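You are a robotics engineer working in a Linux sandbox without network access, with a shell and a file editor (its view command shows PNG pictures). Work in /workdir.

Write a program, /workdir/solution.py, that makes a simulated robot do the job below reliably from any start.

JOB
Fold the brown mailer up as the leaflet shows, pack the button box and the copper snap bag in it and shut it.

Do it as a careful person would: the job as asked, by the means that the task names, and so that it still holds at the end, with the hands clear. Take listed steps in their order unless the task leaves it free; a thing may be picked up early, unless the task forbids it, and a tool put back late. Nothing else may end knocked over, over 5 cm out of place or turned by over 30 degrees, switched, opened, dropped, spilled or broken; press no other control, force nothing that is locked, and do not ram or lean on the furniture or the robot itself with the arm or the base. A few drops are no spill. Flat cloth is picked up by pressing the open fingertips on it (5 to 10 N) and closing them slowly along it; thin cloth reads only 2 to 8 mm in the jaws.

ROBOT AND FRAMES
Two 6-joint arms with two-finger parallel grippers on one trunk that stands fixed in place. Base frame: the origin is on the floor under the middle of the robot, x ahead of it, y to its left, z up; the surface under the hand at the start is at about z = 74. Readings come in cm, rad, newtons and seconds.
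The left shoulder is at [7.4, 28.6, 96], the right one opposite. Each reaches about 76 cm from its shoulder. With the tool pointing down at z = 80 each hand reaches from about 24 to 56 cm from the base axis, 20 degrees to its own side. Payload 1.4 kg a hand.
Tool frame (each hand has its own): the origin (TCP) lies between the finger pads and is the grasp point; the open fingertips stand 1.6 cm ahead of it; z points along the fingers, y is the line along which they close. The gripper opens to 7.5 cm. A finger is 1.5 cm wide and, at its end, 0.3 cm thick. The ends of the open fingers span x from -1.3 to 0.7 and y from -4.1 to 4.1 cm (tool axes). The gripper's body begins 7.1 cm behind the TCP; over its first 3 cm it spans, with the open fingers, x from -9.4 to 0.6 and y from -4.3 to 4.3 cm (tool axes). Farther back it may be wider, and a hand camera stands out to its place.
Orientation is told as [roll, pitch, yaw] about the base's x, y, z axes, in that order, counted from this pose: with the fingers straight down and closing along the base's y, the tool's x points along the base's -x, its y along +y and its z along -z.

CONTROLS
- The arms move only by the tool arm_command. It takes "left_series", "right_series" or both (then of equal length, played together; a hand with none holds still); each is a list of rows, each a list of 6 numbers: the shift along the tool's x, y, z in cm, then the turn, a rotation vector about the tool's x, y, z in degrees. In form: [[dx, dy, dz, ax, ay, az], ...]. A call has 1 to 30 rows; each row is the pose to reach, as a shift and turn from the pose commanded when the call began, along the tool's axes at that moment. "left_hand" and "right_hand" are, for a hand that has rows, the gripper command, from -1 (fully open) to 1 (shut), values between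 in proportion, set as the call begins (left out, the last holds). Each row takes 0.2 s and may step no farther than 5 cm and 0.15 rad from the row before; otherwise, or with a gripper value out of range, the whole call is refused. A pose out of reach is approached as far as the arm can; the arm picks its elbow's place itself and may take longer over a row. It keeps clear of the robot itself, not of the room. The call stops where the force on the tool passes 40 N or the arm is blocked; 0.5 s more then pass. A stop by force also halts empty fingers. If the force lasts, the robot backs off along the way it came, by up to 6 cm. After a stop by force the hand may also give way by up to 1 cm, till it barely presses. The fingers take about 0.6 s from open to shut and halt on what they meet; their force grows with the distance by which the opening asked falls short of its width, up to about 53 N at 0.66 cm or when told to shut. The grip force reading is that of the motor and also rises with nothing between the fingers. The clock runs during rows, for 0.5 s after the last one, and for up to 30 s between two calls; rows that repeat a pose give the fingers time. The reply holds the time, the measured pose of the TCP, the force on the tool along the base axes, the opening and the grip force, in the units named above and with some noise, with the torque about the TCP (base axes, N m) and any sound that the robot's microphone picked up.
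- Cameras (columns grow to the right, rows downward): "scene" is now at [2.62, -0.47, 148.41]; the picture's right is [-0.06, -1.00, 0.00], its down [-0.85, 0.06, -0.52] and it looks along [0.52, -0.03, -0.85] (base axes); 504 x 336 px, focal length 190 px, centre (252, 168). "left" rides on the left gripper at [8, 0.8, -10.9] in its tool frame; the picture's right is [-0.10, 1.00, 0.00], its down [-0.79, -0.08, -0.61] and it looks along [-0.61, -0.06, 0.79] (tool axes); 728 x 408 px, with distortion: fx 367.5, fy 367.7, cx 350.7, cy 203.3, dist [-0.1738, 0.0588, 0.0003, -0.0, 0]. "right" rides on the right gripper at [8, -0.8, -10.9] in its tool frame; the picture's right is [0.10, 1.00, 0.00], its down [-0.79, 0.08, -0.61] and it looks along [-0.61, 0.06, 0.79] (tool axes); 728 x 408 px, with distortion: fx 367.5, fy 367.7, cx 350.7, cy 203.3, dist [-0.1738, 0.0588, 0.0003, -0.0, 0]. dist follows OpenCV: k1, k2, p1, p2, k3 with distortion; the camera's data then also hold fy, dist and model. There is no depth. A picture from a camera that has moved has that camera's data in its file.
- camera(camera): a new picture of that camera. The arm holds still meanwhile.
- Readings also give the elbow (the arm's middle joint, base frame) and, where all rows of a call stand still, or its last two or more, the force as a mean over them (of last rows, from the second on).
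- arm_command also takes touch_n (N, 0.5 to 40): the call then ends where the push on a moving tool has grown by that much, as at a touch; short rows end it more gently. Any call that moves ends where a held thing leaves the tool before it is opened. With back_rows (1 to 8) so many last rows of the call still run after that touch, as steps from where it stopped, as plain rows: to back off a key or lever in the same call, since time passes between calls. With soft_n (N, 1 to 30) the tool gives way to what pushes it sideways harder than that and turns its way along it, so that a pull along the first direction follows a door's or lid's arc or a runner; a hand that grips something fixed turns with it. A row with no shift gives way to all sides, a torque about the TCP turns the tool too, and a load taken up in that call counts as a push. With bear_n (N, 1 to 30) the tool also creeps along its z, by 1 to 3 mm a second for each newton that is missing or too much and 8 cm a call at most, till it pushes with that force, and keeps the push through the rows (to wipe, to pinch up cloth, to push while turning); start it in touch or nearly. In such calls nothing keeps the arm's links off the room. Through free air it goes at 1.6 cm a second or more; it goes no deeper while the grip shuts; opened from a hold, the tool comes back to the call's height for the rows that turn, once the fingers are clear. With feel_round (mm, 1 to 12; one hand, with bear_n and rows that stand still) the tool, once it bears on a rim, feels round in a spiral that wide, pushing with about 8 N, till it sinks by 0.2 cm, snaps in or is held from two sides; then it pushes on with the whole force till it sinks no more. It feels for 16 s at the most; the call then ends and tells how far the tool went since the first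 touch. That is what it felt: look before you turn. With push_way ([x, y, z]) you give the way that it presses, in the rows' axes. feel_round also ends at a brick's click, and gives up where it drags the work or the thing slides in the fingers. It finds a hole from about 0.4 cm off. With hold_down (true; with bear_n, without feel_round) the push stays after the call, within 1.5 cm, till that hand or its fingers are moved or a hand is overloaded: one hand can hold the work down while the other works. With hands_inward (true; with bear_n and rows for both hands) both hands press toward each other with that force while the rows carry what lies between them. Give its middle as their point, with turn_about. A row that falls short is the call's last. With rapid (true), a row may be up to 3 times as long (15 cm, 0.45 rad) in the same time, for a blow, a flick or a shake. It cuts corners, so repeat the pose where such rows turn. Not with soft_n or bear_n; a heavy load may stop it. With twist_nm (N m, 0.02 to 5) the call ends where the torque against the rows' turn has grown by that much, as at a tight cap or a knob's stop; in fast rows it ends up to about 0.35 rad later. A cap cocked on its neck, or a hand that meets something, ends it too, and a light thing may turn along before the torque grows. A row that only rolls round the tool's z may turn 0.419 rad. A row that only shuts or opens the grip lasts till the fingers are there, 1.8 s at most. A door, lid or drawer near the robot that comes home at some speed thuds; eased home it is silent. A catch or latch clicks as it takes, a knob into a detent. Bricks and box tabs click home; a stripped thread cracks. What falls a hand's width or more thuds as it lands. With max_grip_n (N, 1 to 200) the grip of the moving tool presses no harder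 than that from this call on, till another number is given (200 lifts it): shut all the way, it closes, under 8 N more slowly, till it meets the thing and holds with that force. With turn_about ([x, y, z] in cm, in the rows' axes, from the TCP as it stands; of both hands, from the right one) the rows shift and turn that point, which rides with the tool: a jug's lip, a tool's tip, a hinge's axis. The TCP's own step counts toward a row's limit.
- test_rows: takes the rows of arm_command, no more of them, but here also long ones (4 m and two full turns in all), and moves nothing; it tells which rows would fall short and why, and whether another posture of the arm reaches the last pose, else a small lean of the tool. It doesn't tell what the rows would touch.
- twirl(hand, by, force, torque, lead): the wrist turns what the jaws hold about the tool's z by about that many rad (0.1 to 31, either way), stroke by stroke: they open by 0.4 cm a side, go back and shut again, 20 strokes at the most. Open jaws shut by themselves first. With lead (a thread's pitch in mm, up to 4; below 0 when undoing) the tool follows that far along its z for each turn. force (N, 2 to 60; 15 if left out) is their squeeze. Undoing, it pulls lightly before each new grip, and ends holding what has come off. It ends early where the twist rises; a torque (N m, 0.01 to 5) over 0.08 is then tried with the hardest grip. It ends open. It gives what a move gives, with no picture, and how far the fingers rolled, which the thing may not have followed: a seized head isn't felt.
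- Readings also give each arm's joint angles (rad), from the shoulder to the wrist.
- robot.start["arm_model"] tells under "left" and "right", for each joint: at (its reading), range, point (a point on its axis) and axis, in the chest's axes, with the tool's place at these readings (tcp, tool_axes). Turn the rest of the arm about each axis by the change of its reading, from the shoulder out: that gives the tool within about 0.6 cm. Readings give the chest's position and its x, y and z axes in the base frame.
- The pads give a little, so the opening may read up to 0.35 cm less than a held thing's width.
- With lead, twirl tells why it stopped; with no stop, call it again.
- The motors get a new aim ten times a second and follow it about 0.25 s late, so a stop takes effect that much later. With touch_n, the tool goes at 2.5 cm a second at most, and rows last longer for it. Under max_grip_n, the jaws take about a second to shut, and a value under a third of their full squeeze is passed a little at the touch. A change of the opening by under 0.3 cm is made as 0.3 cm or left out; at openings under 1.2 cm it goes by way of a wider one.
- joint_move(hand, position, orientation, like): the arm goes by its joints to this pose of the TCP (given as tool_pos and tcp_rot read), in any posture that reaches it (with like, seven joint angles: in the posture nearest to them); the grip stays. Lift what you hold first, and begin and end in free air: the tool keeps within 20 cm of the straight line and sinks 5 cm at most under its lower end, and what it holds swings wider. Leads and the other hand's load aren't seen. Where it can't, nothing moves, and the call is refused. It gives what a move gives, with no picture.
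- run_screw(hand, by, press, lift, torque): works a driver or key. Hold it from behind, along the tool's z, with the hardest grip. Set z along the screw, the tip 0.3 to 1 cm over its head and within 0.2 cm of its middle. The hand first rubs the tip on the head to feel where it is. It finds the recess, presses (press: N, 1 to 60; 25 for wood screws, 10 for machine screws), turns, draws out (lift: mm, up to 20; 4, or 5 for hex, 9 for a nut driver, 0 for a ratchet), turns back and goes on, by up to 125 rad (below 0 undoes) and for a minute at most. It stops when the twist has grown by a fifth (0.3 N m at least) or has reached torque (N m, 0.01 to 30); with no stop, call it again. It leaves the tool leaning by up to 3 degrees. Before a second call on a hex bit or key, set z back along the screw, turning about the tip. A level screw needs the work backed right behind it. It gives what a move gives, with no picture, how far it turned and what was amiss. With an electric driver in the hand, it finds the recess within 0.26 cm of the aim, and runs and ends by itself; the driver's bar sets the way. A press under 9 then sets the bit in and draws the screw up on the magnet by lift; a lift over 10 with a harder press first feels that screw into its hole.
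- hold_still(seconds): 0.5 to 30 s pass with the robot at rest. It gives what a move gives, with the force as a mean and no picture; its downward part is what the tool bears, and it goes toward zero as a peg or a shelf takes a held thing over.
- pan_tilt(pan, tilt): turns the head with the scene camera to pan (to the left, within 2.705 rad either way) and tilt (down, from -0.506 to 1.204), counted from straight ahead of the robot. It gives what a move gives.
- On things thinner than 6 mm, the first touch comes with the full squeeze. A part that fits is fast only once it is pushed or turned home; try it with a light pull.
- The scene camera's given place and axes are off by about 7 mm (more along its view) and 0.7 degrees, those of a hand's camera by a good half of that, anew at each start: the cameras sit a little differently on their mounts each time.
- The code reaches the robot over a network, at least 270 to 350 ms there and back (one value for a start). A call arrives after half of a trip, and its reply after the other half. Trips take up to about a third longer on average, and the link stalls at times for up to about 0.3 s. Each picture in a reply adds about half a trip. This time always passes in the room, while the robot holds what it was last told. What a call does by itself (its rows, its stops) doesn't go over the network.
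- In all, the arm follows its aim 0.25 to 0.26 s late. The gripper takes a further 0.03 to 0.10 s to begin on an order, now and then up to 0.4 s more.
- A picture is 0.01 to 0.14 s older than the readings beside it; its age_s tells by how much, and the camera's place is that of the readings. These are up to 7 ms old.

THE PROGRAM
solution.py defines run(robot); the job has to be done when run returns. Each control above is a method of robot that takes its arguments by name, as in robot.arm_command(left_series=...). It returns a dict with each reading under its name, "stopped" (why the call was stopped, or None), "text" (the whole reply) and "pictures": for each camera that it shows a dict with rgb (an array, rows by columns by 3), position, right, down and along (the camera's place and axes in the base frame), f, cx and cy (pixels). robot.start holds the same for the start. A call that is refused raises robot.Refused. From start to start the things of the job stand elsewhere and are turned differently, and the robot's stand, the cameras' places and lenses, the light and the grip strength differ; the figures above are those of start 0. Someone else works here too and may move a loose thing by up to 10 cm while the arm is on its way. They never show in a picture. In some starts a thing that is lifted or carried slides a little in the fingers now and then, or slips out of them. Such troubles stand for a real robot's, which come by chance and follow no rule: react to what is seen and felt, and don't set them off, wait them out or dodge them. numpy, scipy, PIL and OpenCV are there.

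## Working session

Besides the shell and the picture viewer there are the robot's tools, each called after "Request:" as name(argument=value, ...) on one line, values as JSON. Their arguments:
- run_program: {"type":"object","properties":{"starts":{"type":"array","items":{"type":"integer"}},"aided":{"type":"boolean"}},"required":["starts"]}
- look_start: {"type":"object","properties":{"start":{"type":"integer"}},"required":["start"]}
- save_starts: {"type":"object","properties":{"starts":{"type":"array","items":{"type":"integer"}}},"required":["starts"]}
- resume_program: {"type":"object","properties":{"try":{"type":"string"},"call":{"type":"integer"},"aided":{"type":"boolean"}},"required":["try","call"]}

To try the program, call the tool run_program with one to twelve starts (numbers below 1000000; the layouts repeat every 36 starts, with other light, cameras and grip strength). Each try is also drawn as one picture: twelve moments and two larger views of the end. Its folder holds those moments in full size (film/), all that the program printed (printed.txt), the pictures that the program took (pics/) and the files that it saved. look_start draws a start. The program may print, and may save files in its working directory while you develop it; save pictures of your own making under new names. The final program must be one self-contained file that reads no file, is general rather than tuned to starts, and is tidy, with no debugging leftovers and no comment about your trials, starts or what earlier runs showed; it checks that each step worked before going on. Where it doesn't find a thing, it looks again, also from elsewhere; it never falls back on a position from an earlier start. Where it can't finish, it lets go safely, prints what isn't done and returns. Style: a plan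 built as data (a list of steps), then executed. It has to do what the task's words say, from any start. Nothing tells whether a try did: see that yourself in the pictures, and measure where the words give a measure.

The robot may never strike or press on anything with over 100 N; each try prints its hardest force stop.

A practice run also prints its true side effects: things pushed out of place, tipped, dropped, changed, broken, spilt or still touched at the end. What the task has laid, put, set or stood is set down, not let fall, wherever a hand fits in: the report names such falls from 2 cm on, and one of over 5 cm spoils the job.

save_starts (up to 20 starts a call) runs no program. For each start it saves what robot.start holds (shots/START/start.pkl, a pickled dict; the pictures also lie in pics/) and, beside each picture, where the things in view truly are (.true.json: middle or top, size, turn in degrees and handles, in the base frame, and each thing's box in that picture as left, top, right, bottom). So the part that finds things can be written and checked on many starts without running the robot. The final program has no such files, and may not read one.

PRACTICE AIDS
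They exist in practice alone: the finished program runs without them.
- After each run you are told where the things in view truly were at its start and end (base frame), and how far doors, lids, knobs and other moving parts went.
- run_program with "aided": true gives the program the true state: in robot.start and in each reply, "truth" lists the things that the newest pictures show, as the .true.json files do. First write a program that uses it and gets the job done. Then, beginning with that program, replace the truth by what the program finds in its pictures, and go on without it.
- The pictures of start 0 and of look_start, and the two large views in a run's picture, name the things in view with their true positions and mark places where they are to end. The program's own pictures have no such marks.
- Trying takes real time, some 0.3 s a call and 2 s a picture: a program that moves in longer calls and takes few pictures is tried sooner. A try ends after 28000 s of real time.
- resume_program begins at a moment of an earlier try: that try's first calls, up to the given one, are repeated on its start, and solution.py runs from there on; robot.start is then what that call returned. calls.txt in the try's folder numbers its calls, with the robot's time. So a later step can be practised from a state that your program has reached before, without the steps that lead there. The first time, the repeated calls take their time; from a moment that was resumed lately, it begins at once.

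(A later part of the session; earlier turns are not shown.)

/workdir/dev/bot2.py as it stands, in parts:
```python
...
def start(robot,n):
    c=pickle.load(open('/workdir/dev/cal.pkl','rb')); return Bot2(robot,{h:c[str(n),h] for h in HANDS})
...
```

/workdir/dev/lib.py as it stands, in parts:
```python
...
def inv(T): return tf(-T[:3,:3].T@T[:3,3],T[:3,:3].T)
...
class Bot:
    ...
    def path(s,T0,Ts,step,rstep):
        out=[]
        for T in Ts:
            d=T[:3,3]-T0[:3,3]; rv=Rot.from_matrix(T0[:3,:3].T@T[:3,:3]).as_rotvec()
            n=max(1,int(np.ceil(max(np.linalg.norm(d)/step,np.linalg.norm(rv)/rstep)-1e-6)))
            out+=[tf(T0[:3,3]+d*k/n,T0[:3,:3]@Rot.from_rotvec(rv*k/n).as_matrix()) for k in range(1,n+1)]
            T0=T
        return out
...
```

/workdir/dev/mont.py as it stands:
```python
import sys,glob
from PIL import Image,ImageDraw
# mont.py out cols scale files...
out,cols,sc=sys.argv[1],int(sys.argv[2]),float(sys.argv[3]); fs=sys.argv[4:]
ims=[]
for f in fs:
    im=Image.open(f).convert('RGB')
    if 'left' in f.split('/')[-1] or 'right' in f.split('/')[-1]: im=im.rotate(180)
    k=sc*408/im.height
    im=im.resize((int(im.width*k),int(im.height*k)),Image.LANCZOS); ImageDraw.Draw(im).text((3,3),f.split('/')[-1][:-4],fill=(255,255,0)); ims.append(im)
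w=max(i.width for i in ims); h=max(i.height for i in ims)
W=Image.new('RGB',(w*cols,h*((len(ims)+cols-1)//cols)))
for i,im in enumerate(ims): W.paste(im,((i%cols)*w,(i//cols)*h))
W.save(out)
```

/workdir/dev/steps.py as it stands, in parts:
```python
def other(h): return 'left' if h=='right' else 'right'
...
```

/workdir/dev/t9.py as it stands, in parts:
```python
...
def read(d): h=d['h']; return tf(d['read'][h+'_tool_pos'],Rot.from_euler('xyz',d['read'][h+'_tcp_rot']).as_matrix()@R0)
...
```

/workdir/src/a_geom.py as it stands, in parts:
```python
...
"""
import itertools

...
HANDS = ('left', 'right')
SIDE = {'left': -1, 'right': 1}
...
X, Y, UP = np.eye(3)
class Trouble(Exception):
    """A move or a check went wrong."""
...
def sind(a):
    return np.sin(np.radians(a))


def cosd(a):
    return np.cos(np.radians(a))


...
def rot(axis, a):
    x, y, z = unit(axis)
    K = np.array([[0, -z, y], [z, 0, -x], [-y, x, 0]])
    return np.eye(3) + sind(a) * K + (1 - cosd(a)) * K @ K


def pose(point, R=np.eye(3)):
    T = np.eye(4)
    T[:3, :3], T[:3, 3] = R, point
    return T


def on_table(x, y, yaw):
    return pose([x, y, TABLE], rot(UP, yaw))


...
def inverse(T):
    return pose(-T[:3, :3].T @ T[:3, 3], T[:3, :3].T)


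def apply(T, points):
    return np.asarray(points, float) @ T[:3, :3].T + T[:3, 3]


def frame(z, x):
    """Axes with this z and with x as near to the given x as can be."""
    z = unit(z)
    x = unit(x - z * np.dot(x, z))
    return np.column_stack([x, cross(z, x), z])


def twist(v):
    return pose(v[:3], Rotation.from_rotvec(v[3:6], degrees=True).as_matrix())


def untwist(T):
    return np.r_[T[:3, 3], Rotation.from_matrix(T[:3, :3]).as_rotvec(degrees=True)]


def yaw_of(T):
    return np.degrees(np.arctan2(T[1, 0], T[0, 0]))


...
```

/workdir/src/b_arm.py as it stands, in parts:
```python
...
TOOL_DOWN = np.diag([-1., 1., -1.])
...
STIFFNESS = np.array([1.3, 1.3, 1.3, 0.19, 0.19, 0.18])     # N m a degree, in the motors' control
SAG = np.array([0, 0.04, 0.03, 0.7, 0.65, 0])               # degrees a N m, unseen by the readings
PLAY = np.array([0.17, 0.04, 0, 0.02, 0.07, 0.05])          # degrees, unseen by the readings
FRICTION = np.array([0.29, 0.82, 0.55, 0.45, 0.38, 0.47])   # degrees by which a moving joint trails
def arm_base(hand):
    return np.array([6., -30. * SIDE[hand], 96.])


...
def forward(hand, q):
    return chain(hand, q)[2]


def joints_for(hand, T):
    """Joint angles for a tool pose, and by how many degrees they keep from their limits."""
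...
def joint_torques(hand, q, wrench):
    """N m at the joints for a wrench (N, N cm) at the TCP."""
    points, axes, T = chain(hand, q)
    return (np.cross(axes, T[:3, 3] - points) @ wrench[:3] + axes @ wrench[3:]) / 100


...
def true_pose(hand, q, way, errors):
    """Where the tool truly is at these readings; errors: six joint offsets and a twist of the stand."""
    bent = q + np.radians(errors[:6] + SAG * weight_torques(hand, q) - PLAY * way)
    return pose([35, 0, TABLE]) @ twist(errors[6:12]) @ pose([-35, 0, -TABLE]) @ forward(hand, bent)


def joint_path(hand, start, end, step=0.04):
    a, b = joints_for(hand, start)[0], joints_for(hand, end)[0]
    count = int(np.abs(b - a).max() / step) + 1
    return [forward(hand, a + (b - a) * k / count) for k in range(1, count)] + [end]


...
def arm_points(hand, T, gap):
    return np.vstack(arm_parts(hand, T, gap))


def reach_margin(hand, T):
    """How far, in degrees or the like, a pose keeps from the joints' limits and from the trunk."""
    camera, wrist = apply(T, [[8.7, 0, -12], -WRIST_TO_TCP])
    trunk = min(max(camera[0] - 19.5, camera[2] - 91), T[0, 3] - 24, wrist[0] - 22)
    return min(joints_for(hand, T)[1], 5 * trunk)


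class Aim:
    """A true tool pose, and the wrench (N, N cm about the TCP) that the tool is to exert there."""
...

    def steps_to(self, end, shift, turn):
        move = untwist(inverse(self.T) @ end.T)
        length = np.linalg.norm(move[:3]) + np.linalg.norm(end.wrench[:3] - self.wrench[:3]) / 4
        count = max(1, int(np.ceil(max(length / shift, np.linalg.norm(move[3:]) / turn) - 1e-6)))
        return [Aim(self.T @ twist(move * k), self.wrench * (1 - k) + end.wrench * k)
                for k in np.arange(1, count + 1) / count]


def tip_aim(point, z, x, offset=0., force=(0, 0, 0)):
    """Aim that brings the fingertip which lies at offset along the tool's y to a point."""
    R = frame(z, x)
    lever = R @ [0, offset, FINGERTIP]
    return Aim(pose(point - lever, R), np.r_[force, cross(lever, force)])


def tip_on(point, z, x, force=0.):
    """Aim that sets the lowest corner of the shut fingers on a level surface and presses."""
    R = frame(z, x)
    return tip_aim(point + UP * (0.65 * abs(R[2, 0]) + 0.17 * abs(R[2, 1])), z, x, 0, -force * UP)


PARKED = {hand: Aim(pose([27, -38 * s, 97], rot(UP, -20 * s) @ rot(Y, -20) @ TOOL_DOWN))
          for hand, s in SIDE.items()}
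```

```bash
cd /workdir; cat > dev/u2.py <<'E'
exec(''.join(open(f'src/{f}.py').read() for f in ('a_geom','b_arm','c_mailer')))
np.set_printoptions(precision=2,suppress=True,linewidth=200)
h='right'; s=1
SG=np.array([1,1,1,2,2,2]+[.8,.5,.4,.4,.8,.6]+[.25,.25,.6,.2,.2,.2])
CAM=pose([8,-.8,-10.9],np.column_stack([[.1,1,0],[-.79,.08,-.61],[-.61,.06,.79]]))
def ori(t,p,roll=0):
    z=np.array([0,sind(t),-cosd(t)]); x=-X; return frame(z*cosd(p)-x*sind(p),x*cosd(p)+z*sind(p))@rot(UP,roll)
def view(R,D,target=np.array([43,0,74.])): return pose(target-D*R@[-sind(24),0,cosd(24)]-R@[8,0,-10.9],R)
def J(T,cam):
    q=joints_for(h,T)[0]; f=lambda e:true_pose(h,q,0*q,e)@(CAM@twist(e[12:]) if cam else pose([0,0,1.6])); T0=f(np.zeros(18))
    return np.column_stack([untwist(inverse(T0)@f(1e-4*e))/1e-4 for e in np.eye(18)])
W=[(0,0,0,37.5,-12,74),(0,0,0,37.5,-20,74),(55,0,0,38,-20,75),(55,0,0,38,-3,78),(55,22,0,43,-20,75),(55,22,0,44,-6,80),(-16,31,0,43,-6,78),(45,0,-90,38,-4,78.5),(70,0,-90,48.7,-6,84),(72,30,0,46,-10,86),(28,10,-90,42,-2,84),(0,31,0,50,-30,75),(0,31,0,43,-3,75)]
WT=[pose(np.array(w[3:]),ori(*w[:3]))@pose([0,0,-1.6]) for w in W]; print([round(reach_margin(h,T)) for T in WT], WT[7][:3,0])
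JW=[J(T,0)[:3] for T in WT]
N=np.diag(1/np.array([.07,.07,.07,.15,.15,.15])**2)
def cost(H): C=np.linalg.inv(H); return np.array([np.sqrt(np.trace(j@C@j.T)) for j in JW])
cand={}
for t in (-20,0,20,40,55):
  for p in (-20,0,20):
    for r in (-110,-90,-60,-30,0,30):
      for D in (26,34,42):
        R=ori(t,p,r); T=view(R,D); sight=R@[-sind(24),0,cosd(24)]
        if sight[2]>-.55 or reach_margin(h,T)<4 or arm_points(h,T,7.5)[:,2].min()<80 or arm_points(h,T,7.5)[:,1].max()>-2: continue
        j=J(T,1); cand[t,p,r,D]=j.T@N@j
print(len(cand)); H=np.diag(1/SG**2); print(cost(H))
for i in range(6):
    k=min(cand,key=lambda k:(cost(H+cand[k])**2).sum()); H=H+cand[k]; print(k,view(ori(*k[:3]),k[3])[:3,3],cost(H))
E
python dev/u2.py
```

```text
[46, 46, 34, 37, 34, 48, 45, 49, 21, 35, 62, 60, 45] [-0.   -0.71 -0.71]
36
[1.95 1.94 1.78 1.86 1.85 1.95 2.01 1.99 1.97 1.87 2.07 2.13 2.09]
(40, 0, 30, 26) [40.77 -7.27 84.67] [0.62 0.63 0.63 0.57 0.61 0.58 0.67 0.59 0.62 0.59 0.66 0.69 0.66]
(20, 0, -110, 34) [ 44.99 -12.04  91.07] [0.39 0.4  0.47 0.39 0.46 0.38 0.42 0.37 0.39 0.38 0.38 0.48 0.42]
(20, 20, -30, 34) [31.36 -8.63 89.18] [0.21 0.23 0.29 0.24 0.31 0.24 0.21 0.21 0.22 0.26 0.19 0.29 0.22]
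(55, 20, 30, 34) [ 31.36 -12.43  86.26] [0.16 0.17 0.21 0.17 0.22 0.17 0.17 0.16 0.17 0.17 0.16 0.21 0.17]
(55, 0, 30, 42) [ 35.13 -19.9   93.48] [0.14 0.15 0.17 0.15 0.18 0.15 0.15 0.14 0.14 0.16 0.15 0.17 0.16]
(20, 20, 0, 42) [25.07 -7.77 95.34] [0.12 0.13 0.16 0.13 0.16 0.14 0.13 0.13 0.13 0.14 0.13 0.16 0.13]
```

```bash
cd /workdir/src; python - <<'E'
s=open('b_arm.py').read()
a=s.index('    def steps_to'); b=s.index('def tip_aim')
s=s[:a]+'''    def steps_to(self, end, shift, turn):
        move = untwist(inverse(self.T) @ end.T)
        length = np.linalg.norm(move[:3]) + np.linalg.norm(end.wrench[:3] - self.wrench[:3]) / 4
        return max(1, int(np.ceil(max(length / shift, np.linalg.norm(move[3:]) / turn) - 1e-6)))

    def towards(self, end, count):
        move = untwist(inverse(self.T) @ end.T)
        return [Aim(self.T @ twist(move * k), self.wrench * (1 - k) + end.wrench * k)
                for k in np.arange(1, count + 1) / count]


def in_step(starts, paths, shift, turn):
    """Short steps along the hands' paths, as many for one hand as for the other."""
    steps = {hand: [starts[hand]] for hand in paths}
    for k in range(max(map(len, paths.values()))):
        ends = {hand: path[min(k, len(path) - 1)] for hand, path in paths.items()}
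        count = max(steps[hand][-1].steps_to(end, shift, turn) for hand, end in ends.items())
        for hand, end in ends.items():
            steps[hand] += steps[hand][-1].towards(end, count)
    return {hand: path[1:] for hand, path in steps.items()}


'''+s[b:]
a=s.index('PARKED =')
s=s[:a]+'''def sighting(hand, target, lean, pitch, roll, distance):
    """Aim from which a hand's camera sees a point just above the fingers."""
    R = rot(X, SIDE[hand] * lean) @ rot(Y, -pitch) @ TOOL_DOWN @ rot(UP, SIDE[hand] * roll)
    return Aim(pose(target - R @ (distance * np.array([-sind(24), 0, cosd(24)]) + [8, 0, -10.9]), R))


PARKED = {hand: Aim(pose([27, -38 * s, 97], rot(UP, -20 * s) @ rot(Y, -20) @ TOOL_DOWN))
          for hand, s in SIDE.items()}
'''
s=s.replace('def joint_path(hand, start, end, step=0.04):','def joint_path(hand, start, end, step):')
open('b_arm.py','w').write(s)
E
cat > d_hands.py <<'E'


# --------------------------------------------------------------------------------------- the hands

class Hands:
    """Leads the two tools along Aims, given what is known of the errors in their readings."""

    def __init__(self, robot):
        self.robot, self.reply, self.clicks = robot, robot.start, 0
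        self.errors = {hand: np.zeros(12) for hand in HANDS}
        self.way = {hand: np.zeros(6) for hand in HANDS}
        self.command = {hand: self.read(hand) for hand in HANDS}
        self.goal = {hand: Aim(self.true(hand)) for hand in HANDS}

    def call(self, control, **arguments):
        try:
            reply = getattr(self.robot, control)(**arguments)
        except self.robot.Refused as refusal:
            raise Trouble(f'{control} was refused: {refusal}')
        if 'left_tool_pos' in reply:
            self.reply = reply
        self.clicks += 'click' in reply['text']
        return reply

    def wait(self, seconds):
        self.call('hold_still', seconds=seconds)

    def gap(self, hand):
        return self.reply[f'{hand}_finger_gap']

    def read(self, hand):
        R = Rotation.from_euler('xyz', self.reply[f'{hand}_tcp_rot']).as_matrix() @ TOOL_DOWN
        return pose(self.reply[f'{hand}_tool_pos'], R)

    def true(self, hand):
        q = joints_for(hand, self.read(hand))[0]
        lag = np.degrees(joints_for(hand, self.command[hand])[0] - q)
        load = STIFFNESS * (lag - np.clip(lag, -FRICTION, FRICTION))
        return true_pose(hand, q - np.radians(SAG * load), self.way[hand], self.errors[hand])

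    def joints(self, hand, aim):
        """Joint angles to ask for, so that the tool comes to the aim and exerts its wrench."""
        T = aim.T
        for _ in range(3):
            T = T @ inverse(true_pose(hand, joints_for(hand, T)[0], 0, self.errors[hand])) @ aim.T
        q = joints_for(hand, T)[0]
        return q + np.radians((1 / STIFFNESS + SAG) * joint_torques(hand, q, aim.wrench))

    def swing_to(self, hand, aim):
        """Go by the robot's own joint move, which needs no knowledge of the last command."""
        turn = Rotation.from_matrix(aim.T[:3, :3] @ TOOL_DOWN).as_euler('xyz')
        self.call('joint_move', hand=hand, position=aim.T[:3, 3].tolist(), orientation=turn.tolist())
        self.command[hand], self.goal[hand] = aim.T, aim

    def move(self, paths, gaps=None, shift=1.5, turn=5.7, **options):
        """Go through the Aims of one hand or both; False if a held thing left the tool on the way."""
        commands = {}
        for hand, aims in in_step(self.goal, paths, shift, turn).items():
            last, commands[hand] = self.joints(hand, self.goal[hand]), []
            for aim in aims:
                q = self.joints(hand, aim)
                self.way[hand], last = np.clip(self.way[hand] + np.degrees(q - last) / 0.15, -1, 1), q
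                commands[hand].append(Aim(forward(hand, q + np.radians((FRICTION + PLAY) * self.way[hand]))))
            self.goal[hand] = aims[-1]
        rows = in_step({hand: Aim(T) for hand, T in self.command.items()}, commands, 4.9, 8.5)
        options.update({f'{hand}_hand': float(np.clip(1 - gap / 3.75, -1, 1)) for hand, gap in (gaps or {}).items()})
        for first in range(0, max(map(len, rows.values())), 30):
            for hand in rows:
                part = rows[hand][first:first + 30]
                options[f'{hand}_series'] = [untwist(inverse(self.command[hand]) @ row.T).tolist() for row in part]
            reply = self.call('arm_command', **options)
            for hand in rows:
                self.command[hand] = self.read(hand) if reply['stopped'] else rows[hand][first:first + 30][-1].T
            short = max(map(float, re.findall(r'short by ([\d.]+) cm', reply['text'])), default=0)
            if reply['stopped'] or short > 2.5:
                self.goal.update({hand: Aim(self.true(hand)) for hand in rows})
                if 'held thing' in (reply['stopped'] or ''):
                    return False
                raise Trouble(reply['stopped'] or 'a pose was out of reach')
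        return True
E
sed -i 's/^import itertools$/import itertools\nimport re/' a_geom.py
cd /workdir; cat > dev/u3.py <<'E'
exec(''.join(open(f'src/{f}.py').read() for f in ('a_geom','b_arm','c_mailer')))
np.set_printoptions(precision=1,suppress=True,linewidth=200)
for v in [(40,0,30,26),(20,0,-110,34),(20,20,-30,34),(55,20,30,34),(20,0,-90,34),(20,15,-55,45),(25,10,-50,45),(25,5,-55,48)]:
    out=[]
    for tg in ([41,0,74],[41,8,74],[41,-8,74],[48,8,74],[48,-8,74],[43,0,79]):
        A=sighting('right',np.array(tg),*v); out.append(round(reach_margin('right',A.T)))
    P=arm_points('right',A.T,7.5); e=np.array([2.5,0,148]); Q=e+(P-e)*(74/(148-P[:,2:])); k=(Q[:,0]>15)&(Q[:,0]<68)
    print(v,out,A.T[:3,3],apply(A.T,[8,0,-10.9]),'ymax',P[:,1].max().round(1),'hides from',Q[k,1].max().round(1))
E
python dev/u3.py
```

```text
(40, 0, 30, 26) [50, 53, 48, 52, 41, 49] [40.8 -7.3 89.7] [ 33.8 -11.2 100.6] ymax -3.3 hides from -4.3
(20, 0, -110, 34) [31, 30, 22, 16, 20, 17] [ 45.  -12.   96.1] [ 47.7 -22.8 103.7] ymax -4.8 hides from -12.0
(20, 20, -30, 34) [24, 24, 24, 28, 28, 36] [31.4 -8.6 94.2] [ 21.1 -15.1 100.2] ymax -2.4 hides from -4.1
(55, 20, 30, 34) [16, 18, 19, 28, 28, 25] [ 31.4 -12.4  91.3] [ 21.1 -16.6  99.1] ymax -9.4 hides from -12.8
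(20, 0, -90, 34) [31, 30, 29, 17, 21, 18] [ 43.  -12.4  96. ] [ 43.  -23.6 103.5] ymax -6.0 hides from -10.5
(20, 15, -55, 45) [17, 17, 17, 39, 32, 25] [ 29.5 -17.4 102.1] [ 22.2 -26.7 108.6] ymax -10.2 hides from -20.5
(25, 10, -50, 45) [26, 26, 24, 37, 26, 22] [ 31.2 -19.2 101.6] [ 24.3 -29.  107.9] ymax -13.0 hides from -24.5
(25, 5, -55, 48) [19, 26, 11, 22, 10, 7] [ 33.5 -22.2 104.2] [ 28.  -32.5 110.9] ymax -15.9 hides from -31.5
```

```bash
cd /workdir; cat > dev/g1.py <<'E'


import pickle, time
def run(robot):
    t0=time.time(); H=Hands(robot); n=[0]; truth={}
    def pic(c,tag):
        r=H.call('camera',camera=c); n[0]+=1
        for t in r.get('truth') or []: truth[t['name']]=t
        pickle.dump(dict(pic=r['pictures'][c],cam=c,tag=tag,way=dict(H.way),read={h:H.read(h) for h in HANDS},gap={h:H.gap(h) for h in HANDS},truth=dict(truth)),open(f'p{n[0]:02d}_{c}.pkl','wb'))
    def fly(aims): H.move({h:[Aim(T) for T in joint_path(h,H.goal[h].T,a.T,.1)] for h,a in aims.items()},None,4.6,8)
    pickle.dump({k:v for k,v in robot.start.items()},open('start.pkl','wb'))
    for h in HANDS: H.swing_to(h,PARKED[h])
    H.call('pan_tilt',pan=0.,tilt=1.); pic('scene','survey')
    t=truth['brown mailer']; M=on_table(*t['centre'][:2],t['yaw']); c=np.clip(apply(M,[0,6,0]),[41,-8,0],[48,8,99])
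    for v in [(25,10,-50,45),(20,0,-110,34),(20,20,-30,34),(55,20,30,34),(40,0,30,26)]:
        fly({h:sighting(h,c-2*s*Y,*v) for h,s in SIDE.items()})
        for h in HANDS: pic(h,'cal')
    fly({h:sighting(h,np.array([43,0,79]),25,10,-50,45) for h in HANDS})
    for c in ('scene',)+HANDS: pic(c,'look')
    A={}
    for h,name in (('right','button box'),('left','copper snap bag')):
        p=np.array(truth[name]['centre']); b=yaw_of(frame(UP,p-arm_base(h)))
        A[h]=tip_aim(p+8*UP,rot(UP,b)@rot(Y,-31)@-UP,rot(UP,b)@-X)
    fly(A)
    for h in HANDS: pic(h,'item')
    print(H.reply['t'],time.time()-t0,t0%10000)
E
cat src/a_geom.py src/b_arm.py src/c_mailer.py src/d_hands.py dev/g1.py > solution.py
```

```text
(no output)
```

Request:
run_program(starts=[0,13,19,24,28,7], aided=true)

```text
start 0: the program ran to its end; ended at 40 s after 26 calls; force stops 0; side effects: none; picture: runs/075_start0/film.png
truly, at the start (base frame, cm): brown mailer middle [50.9, -8.9, 74.1], turned 96.0 degrees; button box middle [39.8, -39.4, 74.9], turned 35.0 degrees; brown mailer inside top [50.5, -9.0, 74.3], turned 96.0 degrees; copper snap bag middle [42.7, 19.9, 74.9], turned -64.0 degrees; brown mailer left lid wing middle [35.8, -20.6, 74.1], turned to 0.0 degrees (shut 90.0, open 0.0); brown mailer left back ear middle [44.0, -20.5, 74.1], turned to 0.0 degrees (shut 90.0, open 0.0); brown mailer right lid wing middle [33.6, -0.8, 74.1], turned to 0.0 degrees (shut 90.0, open 0.0); brown mailer lid middle [34.7, -10.7, 74.1], turned to -0.0 degrees (shut 90.0, open 0.0); brown mailer left inner wall middle [52.9, -27.4, 74.1], turned to -0.0 degrees (shut 90.0, open 0.0); brown mailer tuck flap middle [27.1, -11.5, 74.1], turned to -0.0 degrees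 (shut 90.0, open 0.0); brown mailer left wall top middle [52.5, -24.1, 74.1], turned to -0.0 degrees (shut 90.0, open 0.0); brown mailer left outer wall middle [52.2, -20.7, 74.1], turned to -0.0 degrees (shut 90.0, open 0.0); brown mailer back wall middle [42.7, -9.8, 74.1], turned to -0.0 degrees (shut 90.0, open 0.0); brown mailer right back ear middle [41.7, 0.9, 74.1], turned to 0.0 degrees (shut 90.0, open 0.0); brown mailer right wall top middle [49.2, 6.3, 74.1], turned to -0.0 degrees (shut 90.0, open 0.0); brown mailer right inner wall middle [48.8, 9.6, 74.1], turned to -0.0 degrees (shut 90.0, open 0.0)
truly, at the end (base frame, cm): brown mailer middle [50.9, -8.9, 74.1], turned 96.0 degrees; button box middle [39.8, -39.4, 74.9], turned 35.0 degrees; brown mailer inside top [50.5, -9.0, 74.3], turned 96.0 degrees; copper snap bag middle [42.7, 19.9, 74.9], turned -64.0 degrees; brown mailer right inner wall middle [48.8, 9.6, 74.1], turned to -0.0 degrees (shut 90.0, open 0.0); brown mailer right wall top middle [49.2, 6.3, 74.1], turned to -0.0 degrees (shut 90.0, open 0.0); brown mailer right outer wall middle [49.6, 2.9, 74.1], turned to -0.0 degrees (shut 90.0, open 0.0); brown mailer left inner wall middle [52.9, -27.4, 74.1], turned to -0.0 degrees (shut 90.0, open 0.0); brown mailer right back ear middle [41.7, 0.9, 74.1], turned to 0.0 degrees (shut 90.0, open 0.0); brown mailer left lid wing middle [35.8, -20.6, 74.1], turned to 0.0 degrees (shut 90.0, open 0.0); knurled mast rod middle [41.5, -61.0, 81.0], turned -90.0 degrees; brown mailer left back ear middle [44.0, -20.5, 74.1], turned to 0.0 degrees (shut 90.0, open 0.0); brown mailer left wall top middle [52.5, -24.1, 74.1], turned to -0.0 degrees (shut 90.0, open 0.0); teal thread cone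 middle [51.5, -59.2, 79.6], turned 120.0 degrees; brown mailer right lid wing middle [33.6, -0.8, 74.1], turned to 0.0 degrees (shut 90.0, open 0.0); brown mailer left outer wall middle [52.2, -20.7, 74.1], turned to -0.0 degrees (shut 90.0, open 0.0)
truly, parts that move: brown mailer left lid wing turns from 90 (shut) to 0 (open) degrees: 0 at the start, 0 to 0 on the way, 0 at the end; brown mailer left back ear turns from 90 (shut) to 0 (open) degrees: 0 at the start, 0 to 0 on the way, 0 at the end; brown mailer right lid wing turns from 90 (shut) to 0 (open) degrees: 0 at the start, 0 to 0 on the way, 0 at the end; brown mailer lid turns from 90 (shut) to 0 (open) degrees: -0 at the start, -0 to -0 on the way, -0 at the end; brown mailer left inner wall turns from 90 (shut) to 0 (open) degrees: -0 at the start, -0 to -0 on the way, -0 at the end; brown mailer tuck flap turns from 90 (shut) to 0 (open) degrees: -0 at the start, -0 to -0 on the way, -0 at the end; brown mailer left wall top turns from 90 (shut) to 0 (open) degrees: -0 at the start, -0 to -0 on the way, -0 at the end; brown mailer left outer wall turns from 90 (shut) to 0 (open) degrees: -0 at the start, -0 to -0 on the way, -0 at the end
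38.2 32.70156455039978 3009.633892774582

start 13: the program ran to its end; ended at 37 s after 26 calls; force stops 0; side effects: none; picture: runs/075_start13/film.png
truly, at the start (base frame, cm): brown mailer middle [32.1, -20.0, 74.1], turned -135.0 degrees; button box middle [31.6, -45.7, 74.9], turned -24.0 degrees; brown mailer inside top [32.3, -20.3, 74.3], turned -135.0 degrees; copper snap bag middle [50.5, 19.8, 74.9], turned -4.0 degrees; brown mailer right outer wall middle [23.6, -28.4, 74.1], turned to -0.0 degrees (shut 90.0, open 0.0); brown mailer right wall top middle [21.2, -30.8, 74.1], turned to -0.0 degrees (shut 90.0, open 0.0); brown mailer right back ear middle [30.1, -33.3, 74.1], turned to 0.0 degrees (shut 90.0, open 0.0); brown mailer right inner wall middle [18.8, -33.1, 74.1], turned to -0.0 degrees (shut 90.0, open 0.0); brown mailer right front ear middle [18.7, -21.9, 74.1], turned to -0.0 degrees (shut 90.0, open 0.0); brown mailer back wall middle [37.8, -25.9, 74.1], turned to -0.0 degrees (shut 90.0, open 0.0); brown mailer right lid wing middle [36.4, -38.6, 74.1], turned to 0.0 degrees (shut 90.0, open 0.0); brown mailer front wall middle [26.3, -14.2, 74.1], turned to 0.0 degrees (shut 90.0, open 0.0); brown mailer lid middle [43.5, -31.6, 74.1], turned to -0.0 degrees (shut 90.0, open 0.0); brown mailer left back ear middle [45.4, -18.2, 74.1], turned to 0.0 degrees (shut 90.0, open 0.0); brown mailer left outer wall middle [40.5, -11.7, 74.1], turned to -0.0 degrees (shut 90.0, open 0.0); brown mailer tuck flap middle [48.9, -37.0, 74.1], turned to -0.0 degrees (shut 90.0, open 0.0)
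truly, at the end (base frame, cm): brown mailer middle [32.1, -20.0, 74.1], turned -135.0 degrees; button box middle [31.6, -45.7, 74.9], turned -24.0 degrees; brown mailer inside top [32.3, -20.3, 74.3], turned -135.0 degrees; copper snap bag middle [50.5, 19.8, 74.9], turned -4.0 degrees; brown mailer right lid wing middle [36.4, -38.6, 74.1], turned to 0.0 degrees (shut 90.0, open 0.0); brown mailer right back ear middle [30.1, -33.3, 74.1], turned to 0.0 degrees (shut 90.0, open 0.0); brown mailer right inner wall middle [18.8, -33.1, 74.1], turned to -0.0 degrees (shut 90.0, open 0.0); brown mailer right wall top middle [21.2, -30.8, 74.1], turned to -0.0 degrees (shut 90.0, open 0.0); teal thread cone middle [36.5, -64.2, 79.6], turned 120.0 degrees; brown mailer right outer wall middle [23.6, -28.4, 74.1], turned to -0.0 degrees (shut 90.0, open 0.0); brown mailer lid middle [43.5, -31.6, 74.1], turned to -0.0 degrees (shut 90.0, open 0.0); knurled mast rod middle [26.5, -66.0, 81.0], turned -90.0 degrees; brown mailer tuck flap middle [48.9, -37.0, 74.1], turned to -0.0 degrees (shut 90.0, open 0.0); brown mailer back wall middle [37.8, -25.9, 74.1], turned to -0.0 degrees (shut 90.0, open 0.0); purple thread cone middle [46.0, -64.2, 79.6], turned 50.0 degrees; plain mast rod middle [26.5, -71.5, 81.0], turned -90.0 degrees
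truly, parts that move: brown mailer right outer wall turns from 90 (shut) to 0 (open) degrees: -0 at the start, -0 to -0 on the way, -0 at the end; brown mailer right wall top turns from 90 (shut) to 0 (open) degrees: -0 at the start, -0 to -0 on the way, -0 at the end; brown mailer right back ear turns from 90 (shut) to 0 (open) degrees: 0 at the start, 0 to 0 on the way, 0 at the end; brown mailer right inner wall turns from 90 (shut) to 0 (open) degrees: -0 at the start, -0 to -0 on the way, -0 at the end; brown mailer right front ear turns from 90 (shut) to 0 (open) degrees: -0 at the start, -0 to -0 on the way, -0 at the end; brown mailer back wall turns from 90 (shut) to 0 (open) degrees: -0 at the start, -0 to -0 on the way, -0 at the end; brown mailer right lid wing turns from 90 (shut) to 0 (open) degrees: 0 at the start, 0 to 0 on the way, 0 at the end; brown mailer front wall turns from 90 (shut) to 0 (open) degrees: 0 at the start, 0 to 0 on the way, 0 at the end
36.2 31.015228986740112 3009.9105710983276

start 19: the program ran to its end; ended at 42 s after 26 calls; force stops 0; side effects: none; picture: runs/075_start19/film.png
truly, at the start (base frame, cm): brown mailer middle [40.4, 11.5, 74.1], turned 138.0 degrees; button box middle [49.1, -15.8, 74.9], turned -52.0 degrees; brown mailer inside top [40.1, 11.2, 74.3], turned 138.0 degrees; copper snap bag middle [24.9, 51.3, 74.9], turned -169.0 degrees; knurled mast rod middle [26.5, -46.0, 81.0], turned -90.0 degrees; teal thread cone middle [36.5, -44.2, 79.6], turned 120.0 degrees; plain mast rod middle [26.5, -51.5, 81.0], turned -90.0 degrees; orange thread cone middle [36.5, -53.5, 79.6], turned -20.0 degrees; purple thread cone middle [46.0, -44.2, 79.6], turned 50.0 degrees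; brown mailer right inner wall middle [26.6, 24.0, 74.1], turned to -0.0 degrees (shut 90.0, open 0.0); peg block middle [26.5, -51.0, 75.2], turned -90.0 degrees; brown mailer right wall top middle [29.1, 21.8, 74.1], turned to -0.0 degrees (shut 90.0, open 0.0); brown mailer right front ear middle [37.8, 24.7, 74.1], turned to -0.0 degrees (shut 90.0, open 0.0); brown mailer right outer wall middle [31.6, 19.5, 74.1], turned to -0.0 degrees (shut 90.0, open 0.0); black thumb nut middle [26.5, -56.5, 76.1], turned -90.0 degrees; yellow thread cone middle [46.0, -53.5, 79.6], turned -90.0 degrees
truly, at the end (base frame, cm): brown mailer middle [40.4, 11.5, 74.1], turned 138.0 degrees; button box middle [49.1, -15.8, 74.9], turned -52.0 degrees; brown mailer inside top [40.1, 11.2, 74.3], turned 138.0 degrees; copper snap bag middle [24.9, 51.3, 74.9], turned -169.0 degrees; brown mailer left lid wing middle [36.9, -7.2, 74.1], turned to 0.0 degrees (shut 90.0, open 0.0); brown mailer left back ear middle [43.0, -1.7, 74.1], turned to 0.0 degrees (shut 90.0, open 0.0); brown mailer left inner wall middle [54.2, -0.9, 74.1], turned to -0.0 degrees (shut 90.0, open 0.0); brown mailer left wall top middle [51.7, 1.3, 74.1], turned to -0.0 degrees (shut 90.0, open 0.0); brown mailer left outer wall middle [49.2, 3.5, 74.1], turned to -0.0 degrees (shut 90.0, open 0.0); brown mailer lid middle [29.5, -0.5, 74.1], turned to -0.0 degrees (shut 90.0, open 0.0); brown mailer back wall middle [34.9, 5.4, 74.1], turned to -0.0 degrees (shut 90.0, open 0.0); brown mailer tuck flap middle [24.4, -6.2, 74.1], turned to -0.0 degrees (shut 90.0, open 0.0); brown mailer left front ear middle [53.8, 10.3, 74.1], turned to -0.0 degrees (shut 90.0, open 0.0); purple thread cone middle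 [46.0, -44.2, 79.6], turned 50.0 degrees; brown mailer right inner wall middle [26.6, 24.0, 74.1], turned to -0.0 degrees (shut 90.0, open 0.0); teal thread cone middle [36.5, -44.2, 79.6], turned 120.0 degrees
truly, parts that move: brown mailer right inner wall turns from 90 (shut) to 0 (open) degrees: -0 at the start, -0 to -0 on the way, -0 at the end; brown mailer right wall top turns from 90 (shut) to 0 (open) degrees: -0 at the start, -0 to -0 on the way, -0 at the end; brown mailer right front ear turns from 90 (shut) to 0 (open) degrees: -0 at the start, -0 to -0 on the way, -0 at the end; brown mailer right outer wall turns from 90 (shut) to 0 (open) degrees: -0 at the start, -0 to -0 on the way, -0 at the end; brown mailer tuck flap turns from 90 (shut) to 0 (open) degrees: -0 at the start, -0 to -0 on the way, -0 at the end; brown mailer left lid wing turns from 90 (shut) to 0 (open) degrees: 0 at the start, 0 to 0 on the way, 0 at the end; brown mailer lid turns from 90 (shut) to 0 (open) degrees: -0 at the start, -0 to -0 on the way, -0 at the end; brown mailer right back ear turns from 90 (shut) to 0 (open) degrees: 0 at the start, 0 to 0 on the way, 0 at the end
40.7 32.79289507865906 3026.5492548942566

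start 24: the program ran to its end; ended at 40 s after 26 calls; force stops 0; side effects: none; picture: runs/075_start24/film.png
truly, at the start (base frame, cm): brown mailer middle [45.8, -5.1, 74.1], turned -87.0 degrees; button box middle [59.3, -34.9, 74.9], turned 127.0 degrees; brown mailer inside top [46.2, -5.1, 74.3], turned -87.0 degrees; copper snap bag middle [69.8, 17.9, 74.9], turned -75.0 degrees; knurled mast rod middle [41.5, -61.0, 81.0], turned -90.0 degrees; plain mast rod middle [41.5, -66.5, 81.0], turned -90.0 degrees; peg block middle [41.5, -66.0, 75.2], turned -90.0 degrees; teal thread cone middle [51.5, -59.2, 79.6], turned 120.0 degrees; black thumb nut middle [41.5, -71.5, 76.1], turned -90.0 degrees; orange thread cone middle [51.5, -68.5, 79.6], turned -20.0 degrees; purple thread cone middle [61.0, -59.2, 79.6], turned 50.0 degrees; yellow thread cone middle [61.0, -68.5, 79.6], turned -90.0 degrees; brown mailer left inner wall middle [44.8, 13.4, 74.1], turned to -0.0 degrees (shut 90.0, open 0.0); brown mailer right inner wall middle [46.7, -23.7, 74.1], turned to -0.0 degrees (shut 90.0, open 0.0); brown mailer left wall top middle [45.0, 10.2, 74.1], turned to -0.0 degrees (shut 90.0, open 0.0); brown mailer right wall top middle [46.6, -20.4, 74.1], turned to -0.0 degrees (shut 90.0, open 0.0)
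truly, at the end (base frame, cm): brown mailer middle [45.8, -5.1, 74.1], turned -87.0 degrees; button box middle [59.3, -34.9, 74.9], turned 127.0 degrees; brown mailer inside top [46.2, -5.1, 74.3], turned -87.0 degrees; copper snap bag middle [69.8, 17.9, 74.9], turned -75.0 degrees; brown mailer left lid wing middle [61.5, 5.6, 74.1], turned to 0.0 degrees (shut 90.0, open 0.0); brown mailer left back ear middle [53.2, 6.0, 74.1], turned to 0.0 degrees (shut 90.0, open 0.0); brown mailer right inner wall middle [46.7, -23.7, 74.1], turned to -0.0 degrees (shut 90.0, open 0.0); brown mailer right wall top middle [46.6, -20.4, 74.1], turned to -0.0 degrees (shut 90.0, open 0.0); brown mailer left inner wall middle [44.8, 13.4, 74.1], turned to -0.0 degrees (shut 90.0, open 0.0); brown mailer right back ear middle [54.4, -15.4, 74.1], turned to 0.0 degrees (shut 90.0, open 0.0); brown mailer left wall top middle [45.0, 10.2, 74.1], turned to -0.0 degrees (shut 90.0, open 0.0); brown mailer right lid wing middle [62.5, -14.2, 74.1], turned to 0.0 degrees (shut 90.0, open 0.0); brown mailer right outer wall middle [46.4, -17.0, 74.1], turned to -0.0 degrees (shut 90.0, open 0.0); brown mailer left outer wall middle [45.1, 6.8, 74.1], turned to -0.0 degrees (shut 90.0, open 0.0); purple thread cone middle [61.0, -59.2, 79.6], turned 50.0 degrees; brown mailer tuck flap middle [69.6, -3.9, 74.1], turned to -0.0 degrees (shut 90.0, open 0.0)
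truly, parts that move: brown mailer left inner wall turns from 90 (shut) to 0 (open) degrees: -0 at the start, -0 to -0 on the way, -0 at the end; brown mailer right inner wall turns from 90 (shut) to 0 (open) degrees: -0 at the start, -0 to -0 on the way, -0 at the end; brown mailer left wall top turns from 90 (shut) to 0 (open) degrees: -0 at the start, -0 to -0 on the way, -0 at the end; brown mailer right wall top turns from 90 (shut) to 0 (open) degrees: -0 at the start, -0 to -0 on the way, -0 at the end; brown mailer left front ear turns from 90 (shut) to 0 (open) degrees: -0 at the start, -0 to -0 on the way, -0 at the end; brown mailer right front ear turns from 90 (shut) to 0 (open) degrees: -0 at the start, -0 to -0 on the way, -0 at the end; brown mailer right outer wall turns from 90 (shut) to 0 (open) degrees: -0 at the start, -0 to -0 on the way, -0 at the end; brown mailer front wall turns from 90 (shut) to 0 (open) degrees: 0 at the start, 0 to 0 on the way, 0 at the end
39.0 33.12977075576782 3009.8566875457764

start 28: the program ran to its end; ended at 38 s after 26 calls; force stops 0; side effects: none; picture: runs/075_start28/film.png
truly, at the start (base frame, cm): brown mailer middle [44.7, -17.5, 74.1], turned -40.0 degrees; button box middle [46.7, -45.9, 74.9], turned -160.0 degrees; brown mailer inside top [45.0, -17.2, 74.3], turned -40.0 degrees; copper snap bag middle [49.4, 28.1, 74.9], turned 15.0 degrees; knurled mast rod middle [36.5, -61.0, 81.0], turned -90.0 degrees; plain mast rod middle [36.5, -66.5, 81.0], turned -90.0 degrees; peg block middle [36.5, -66.0, 75.2], turned -90.0 degrees; black thumb nut middle [36.5, -71.5, 76.1], turned -90.0 degrees; teal thread cone middle [46.5, -59.2, 79.6], turned 120.0 degrees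; orange thread cone middle [46.5, -68.5, 79.6], turned -20.0 degrees; purple thread cone middle [56.0, -59.2, 79.6], turned 50.0 degrees; yellow thread cone middle [56.0, -68.5, 79.6], turned -90.0 degrees; bar rest middle [39.5, -93.0, 74.6], turned -90.0 degrees; brown mailer right front ear middle [47.8, -30.6, 74.1], turned to -0.0 degrees (shut 90.0, open 0.0); brown mailer front wall middle [39.5, -23.8, 74.1], turned to 0.0 degrees (shut 90.0, open 0.0)
truly, at the end (base frame, cm): brown mailer middle [44.7, -17.5, 74.1], turned -40.0 degrees; button box middle [46.7, -45.9, 74.9], turned -160.0 degrees; brown mailer inside top [45.0, -17.2, 74.3], turned -40.0 degrees; copper snap bag middle [49.4, 28.1, 74.9], turned 15.0 degrees; teal thread cone middle [46.5, -59.2, 79.6], turned 120.0 degrees; purple thread cone middle [56.0, -59.2, 79.6], turned 50.0 degrees; knurled mast rod middle [36.5, -61.0, 81.0], turned -90.0 degrees; brown mailer right front ear middle [47.8, -30.6, 74.1], turned to -0.0 degrees (shut 90.0, open 0.0); plain mast rod middle [36.5, -66.5, 81.0], turned -90.0 degrees; orange thread cone middle [46.5, -68.5, 79.6], turned -20.0 degrees; brown mailer right inner wall middle [59.0, -29.4, 74.1], turned to -0.0 degrees (shut 90.0, open 0.0); brown mailer right wall top middle [56.5, -27.3, 74.1], turned to -0.0 degrees (shut 90.0, open 0.0); peg block middle [36.5, -66.0, 75.2], turned -90.0 degrees; brown mailer right outer wall middle [53.9, -25.1, 74.1], turned to -0.0 degrees (shut 90.0, open 0.0); brown mailer front wall middle [39.5, -23.8, 74.1], turned to 0.0 degrees (shut 90.0, open 0.0); yellow thread cone middle [56.0, -68.5, 79.6], turned -90.0 degrees
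truly, parts that move: brown mailer right front ear turns from 90 (shut) to 0 (open) degrees: -0 at the start, -0 to -0 on the way, -0 at the end; brown mailer front wall turns from 90 (shut) to 0 (open) degrees: 0 at the start, 0 to 0 on the way, 0 at the end; brown mailer left front ear turns from 90 (shut) to 0 (open) degrees: -0 at the start, -0 to -0 on the way, -0 at the end; brown mailer left outer wall turns from 90 (shut) to 0 (open) degrees: -0 at the start, -0 to -0 on the way, -0 at the end; brown mailer right outer wall turns from 90 (shut) to 0 (open) degrees: -0 at the start, -0 to -0 on the way, -0 at the end; brown mailer left wall top turns from 90 (shut) to 0 (open) degrees: -0 at the start, -0 to -0 on the way, -0 at the end; brown mailer right wall top turns from 90 (shut) to 0 (open) degrees: -0 at the start, -0 to -0 on the way, -0 at the end; brown mailer left inner wall turns from 90 (shut) to 0 (open) degrees: -0 at the start, -0 to -0 on the way, -0 at the end
37.4 30.162575006484985 3025.504021167755

start 7: the program ran to its end; ended at 36 s after 26 calls; force stops 0; side effects: none; picture: runs/075_start7/film.png
truly, at the start (base frame, cm): brown mailer middle [39.3, 2.5, 74.1], turned -97.0 degrees; button box middle [40.6, -31.0, 74.9], turned -57.0 degrees; brown mailer inside top [39.7, 2.4, 74.3], turned -97.0 degrees; copper snap bag middle [45.5, 36.6, 74.9], turned 73.0 degrees; brown mailer right front ear middle [30.0, -7.2, 74.1], turned to -0.0 degrees (shut 90.0, open 0.0); brown mailer front wall middle [31.2, 3.5, 74.1], turned to 0.0 degrees (shut 90.0, open 0.0); brown mailer right outer wall middle [37.9, -9.3, 74.1], turned to -0.0 degrees (shut 90.0, open 0.0); brown mailer left front ear middle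 [32.7, 14.2, 74.1], turned to -0.0 degrees (shut 90.0, open 0.0); brown mailer right wall top middle [37.4, -12.7, 74.1], turned to -0.0 degrees (shut 90.0, open 0.0); brown mailer right inner wall middle [37.0, -16.0, 74.1], turned to -0.0 degrees (shut 90.0, open 0.0); brown mailer left outer wall middle [40.8, 14.3, 74.1], turned to -0.0 degrees (shut 90.0, open 0.0); brown mailer left wall top middle [41.3, 17.7, 74.1], turned to -0.0 degrees (shut 90.0, open 0.0); brown mailer left inner wall middle [41.7, 20.9, 74.1], turned to -0.0 degrees (shut 90.0, open 0.0); brown mailer right back ear middle [46.0, -9.2, 74.1], turned to 0.0 degrees (shut 90.0, open 0.0); brown mailer left back ear middle [48.7, 12.1, 74.1], turned to 0.0 degrees (shut 90.0, open 0.0); brown mailer back wall middle [47.5, 1.5, 74.1], turned to -0.0 degrees (shut 90.0, open 0.0)
truly, at the end (base frame, cm): brown mailer middle [39.3, 2.5, 74.1], turned -97.0 degrees; button box middle [40.6, -31.0, 74.9], turned -57.0 degrees; brown mailer inside top [39.7, 2.4, 74.3], turned -97.0 degrees; copper snap bag middle [45.5, 36.6, 74.9], turned 73.0 degrees; brown mailer right inner wall middle [37.0, -16.0, 74.1], turned to -0.0 degrees (shut 90.0, open 0.0); brown mailer left inner wall middle [41.7, 20.9, 74.1], turned to -0.0 degrees (shut 90.0, open 0.0); brown mailer right wall top middle [37.4, -12.7, 74.1], turned to -0.0 degrees (shut 90.0, open 0.0); brown mailer left wall top middle [41.3, 17.7, 74.1], turned to -0.0 degrees (shut 90.0, open 0.0); teal thread cone middle [41.5, -54.2, 79.6], turned 120.0 degrees; brown mailer right outer wall middle [37.9, -9.3, 74.1], turned to -0.0 degrees (shut 90.0, open 0.0); brown mailer right back ear middle [46.0, -9.2, 74.1], turned to 0.0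 degrees (shut 90.0, open 0.0); brown mailer left outer wall middle [40.8, 14.3, 74.1], turned to -0.0 degrees (shut 90.0, open 0.0); purple thread cone middle [51.0, -54.2, 79.6], turned 50.0 degrees; knurled mast rod middle [31.5, -56.0, 81.0], turned -90.0 degrees; brown mailer left back ear middle [48.7, 12.1, 74.1], turned to 0.0 degrees (shut 90.0, open 0.0); brown mailer left front ear middle [32.7, 14.2, 74.1], turned to -0.0 degrees (shut 90.0, open 0.0)
truly, parts that move: brown mailer right front ear turns from 90 (shut) to 0 (open) degrees: -0 at the start, -0 to -0 on the way, -0 at the end; brown mailer front wall turns from 90 (shut) to 0 (open) degrees: 0 at the start, 0 to 0 on the way, 0 at the end; brown mailer right outer wall turns from 90 (shut) to 0 (open) degrees: -0 at the start, -0 to -0 on the way, -0 at the end; brown mailer left front ear turns from 90 (shut) to 0 (open) degrees: -0 at the start, -0 to -0 on the way, -0 at the end; brown mailer right wall top turns from 90 (shut) to 0 (open) degrees: -0 at the start, -0 to -0 on the way, -0 at the end; brown mailer right inner wall turns from 90 (shut) to 0 (open) degrees: -0 at the start, -0 to -0 on the way, -0 at the end; brown mailer left outer wall turns from 90 (shut) to 0 (open) degrees: -0 at the start, -0 to -0 on the way, -0 at the end; brown mailer left wall top turns from 90 (shut) to 0 (open) degrees: -0 at the start, -0 to -0 on the way, -0 at the end
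35.2 31.26965832710266 3007.3667361736298
```

```bash
cd /workdir; for r in $(ls -d runs/* | tail -6); do echo $r $(cat $r/printed.txt); done
```

```text
runs/075_start0 38.2 32.70156455039978 3009.633892774582
runs/075_start13 36.2 31.015228986740112 3009.9105710983276
runs/075_start19 40.7 32.79289507865906 3026.5492548942566
runs/075_start24 39.0 33.12977075576782 3009.8566875457764
runs/075_start28 37.4 30.162575006484985 3025.504021167755
runs/075_start7 35.2 31.26965832710266 3007.3667361736298
```

```bash
cd /workdir; python dev/mont.py v/a.png 4 0.62 runs/075_start13/pics/0[0-9][1-9]_*.png runs/075_start13/pics/0[12]0_*.png; ls runs/075_start13/pics/*.png | wc -l; python dev/mont.py v/b.png 3 1 $(for s in 0 13 19 24 28 7; do ls runs/075_start$s/pics/*scene.png | sed -n 2p; done)
```

```text
19
```

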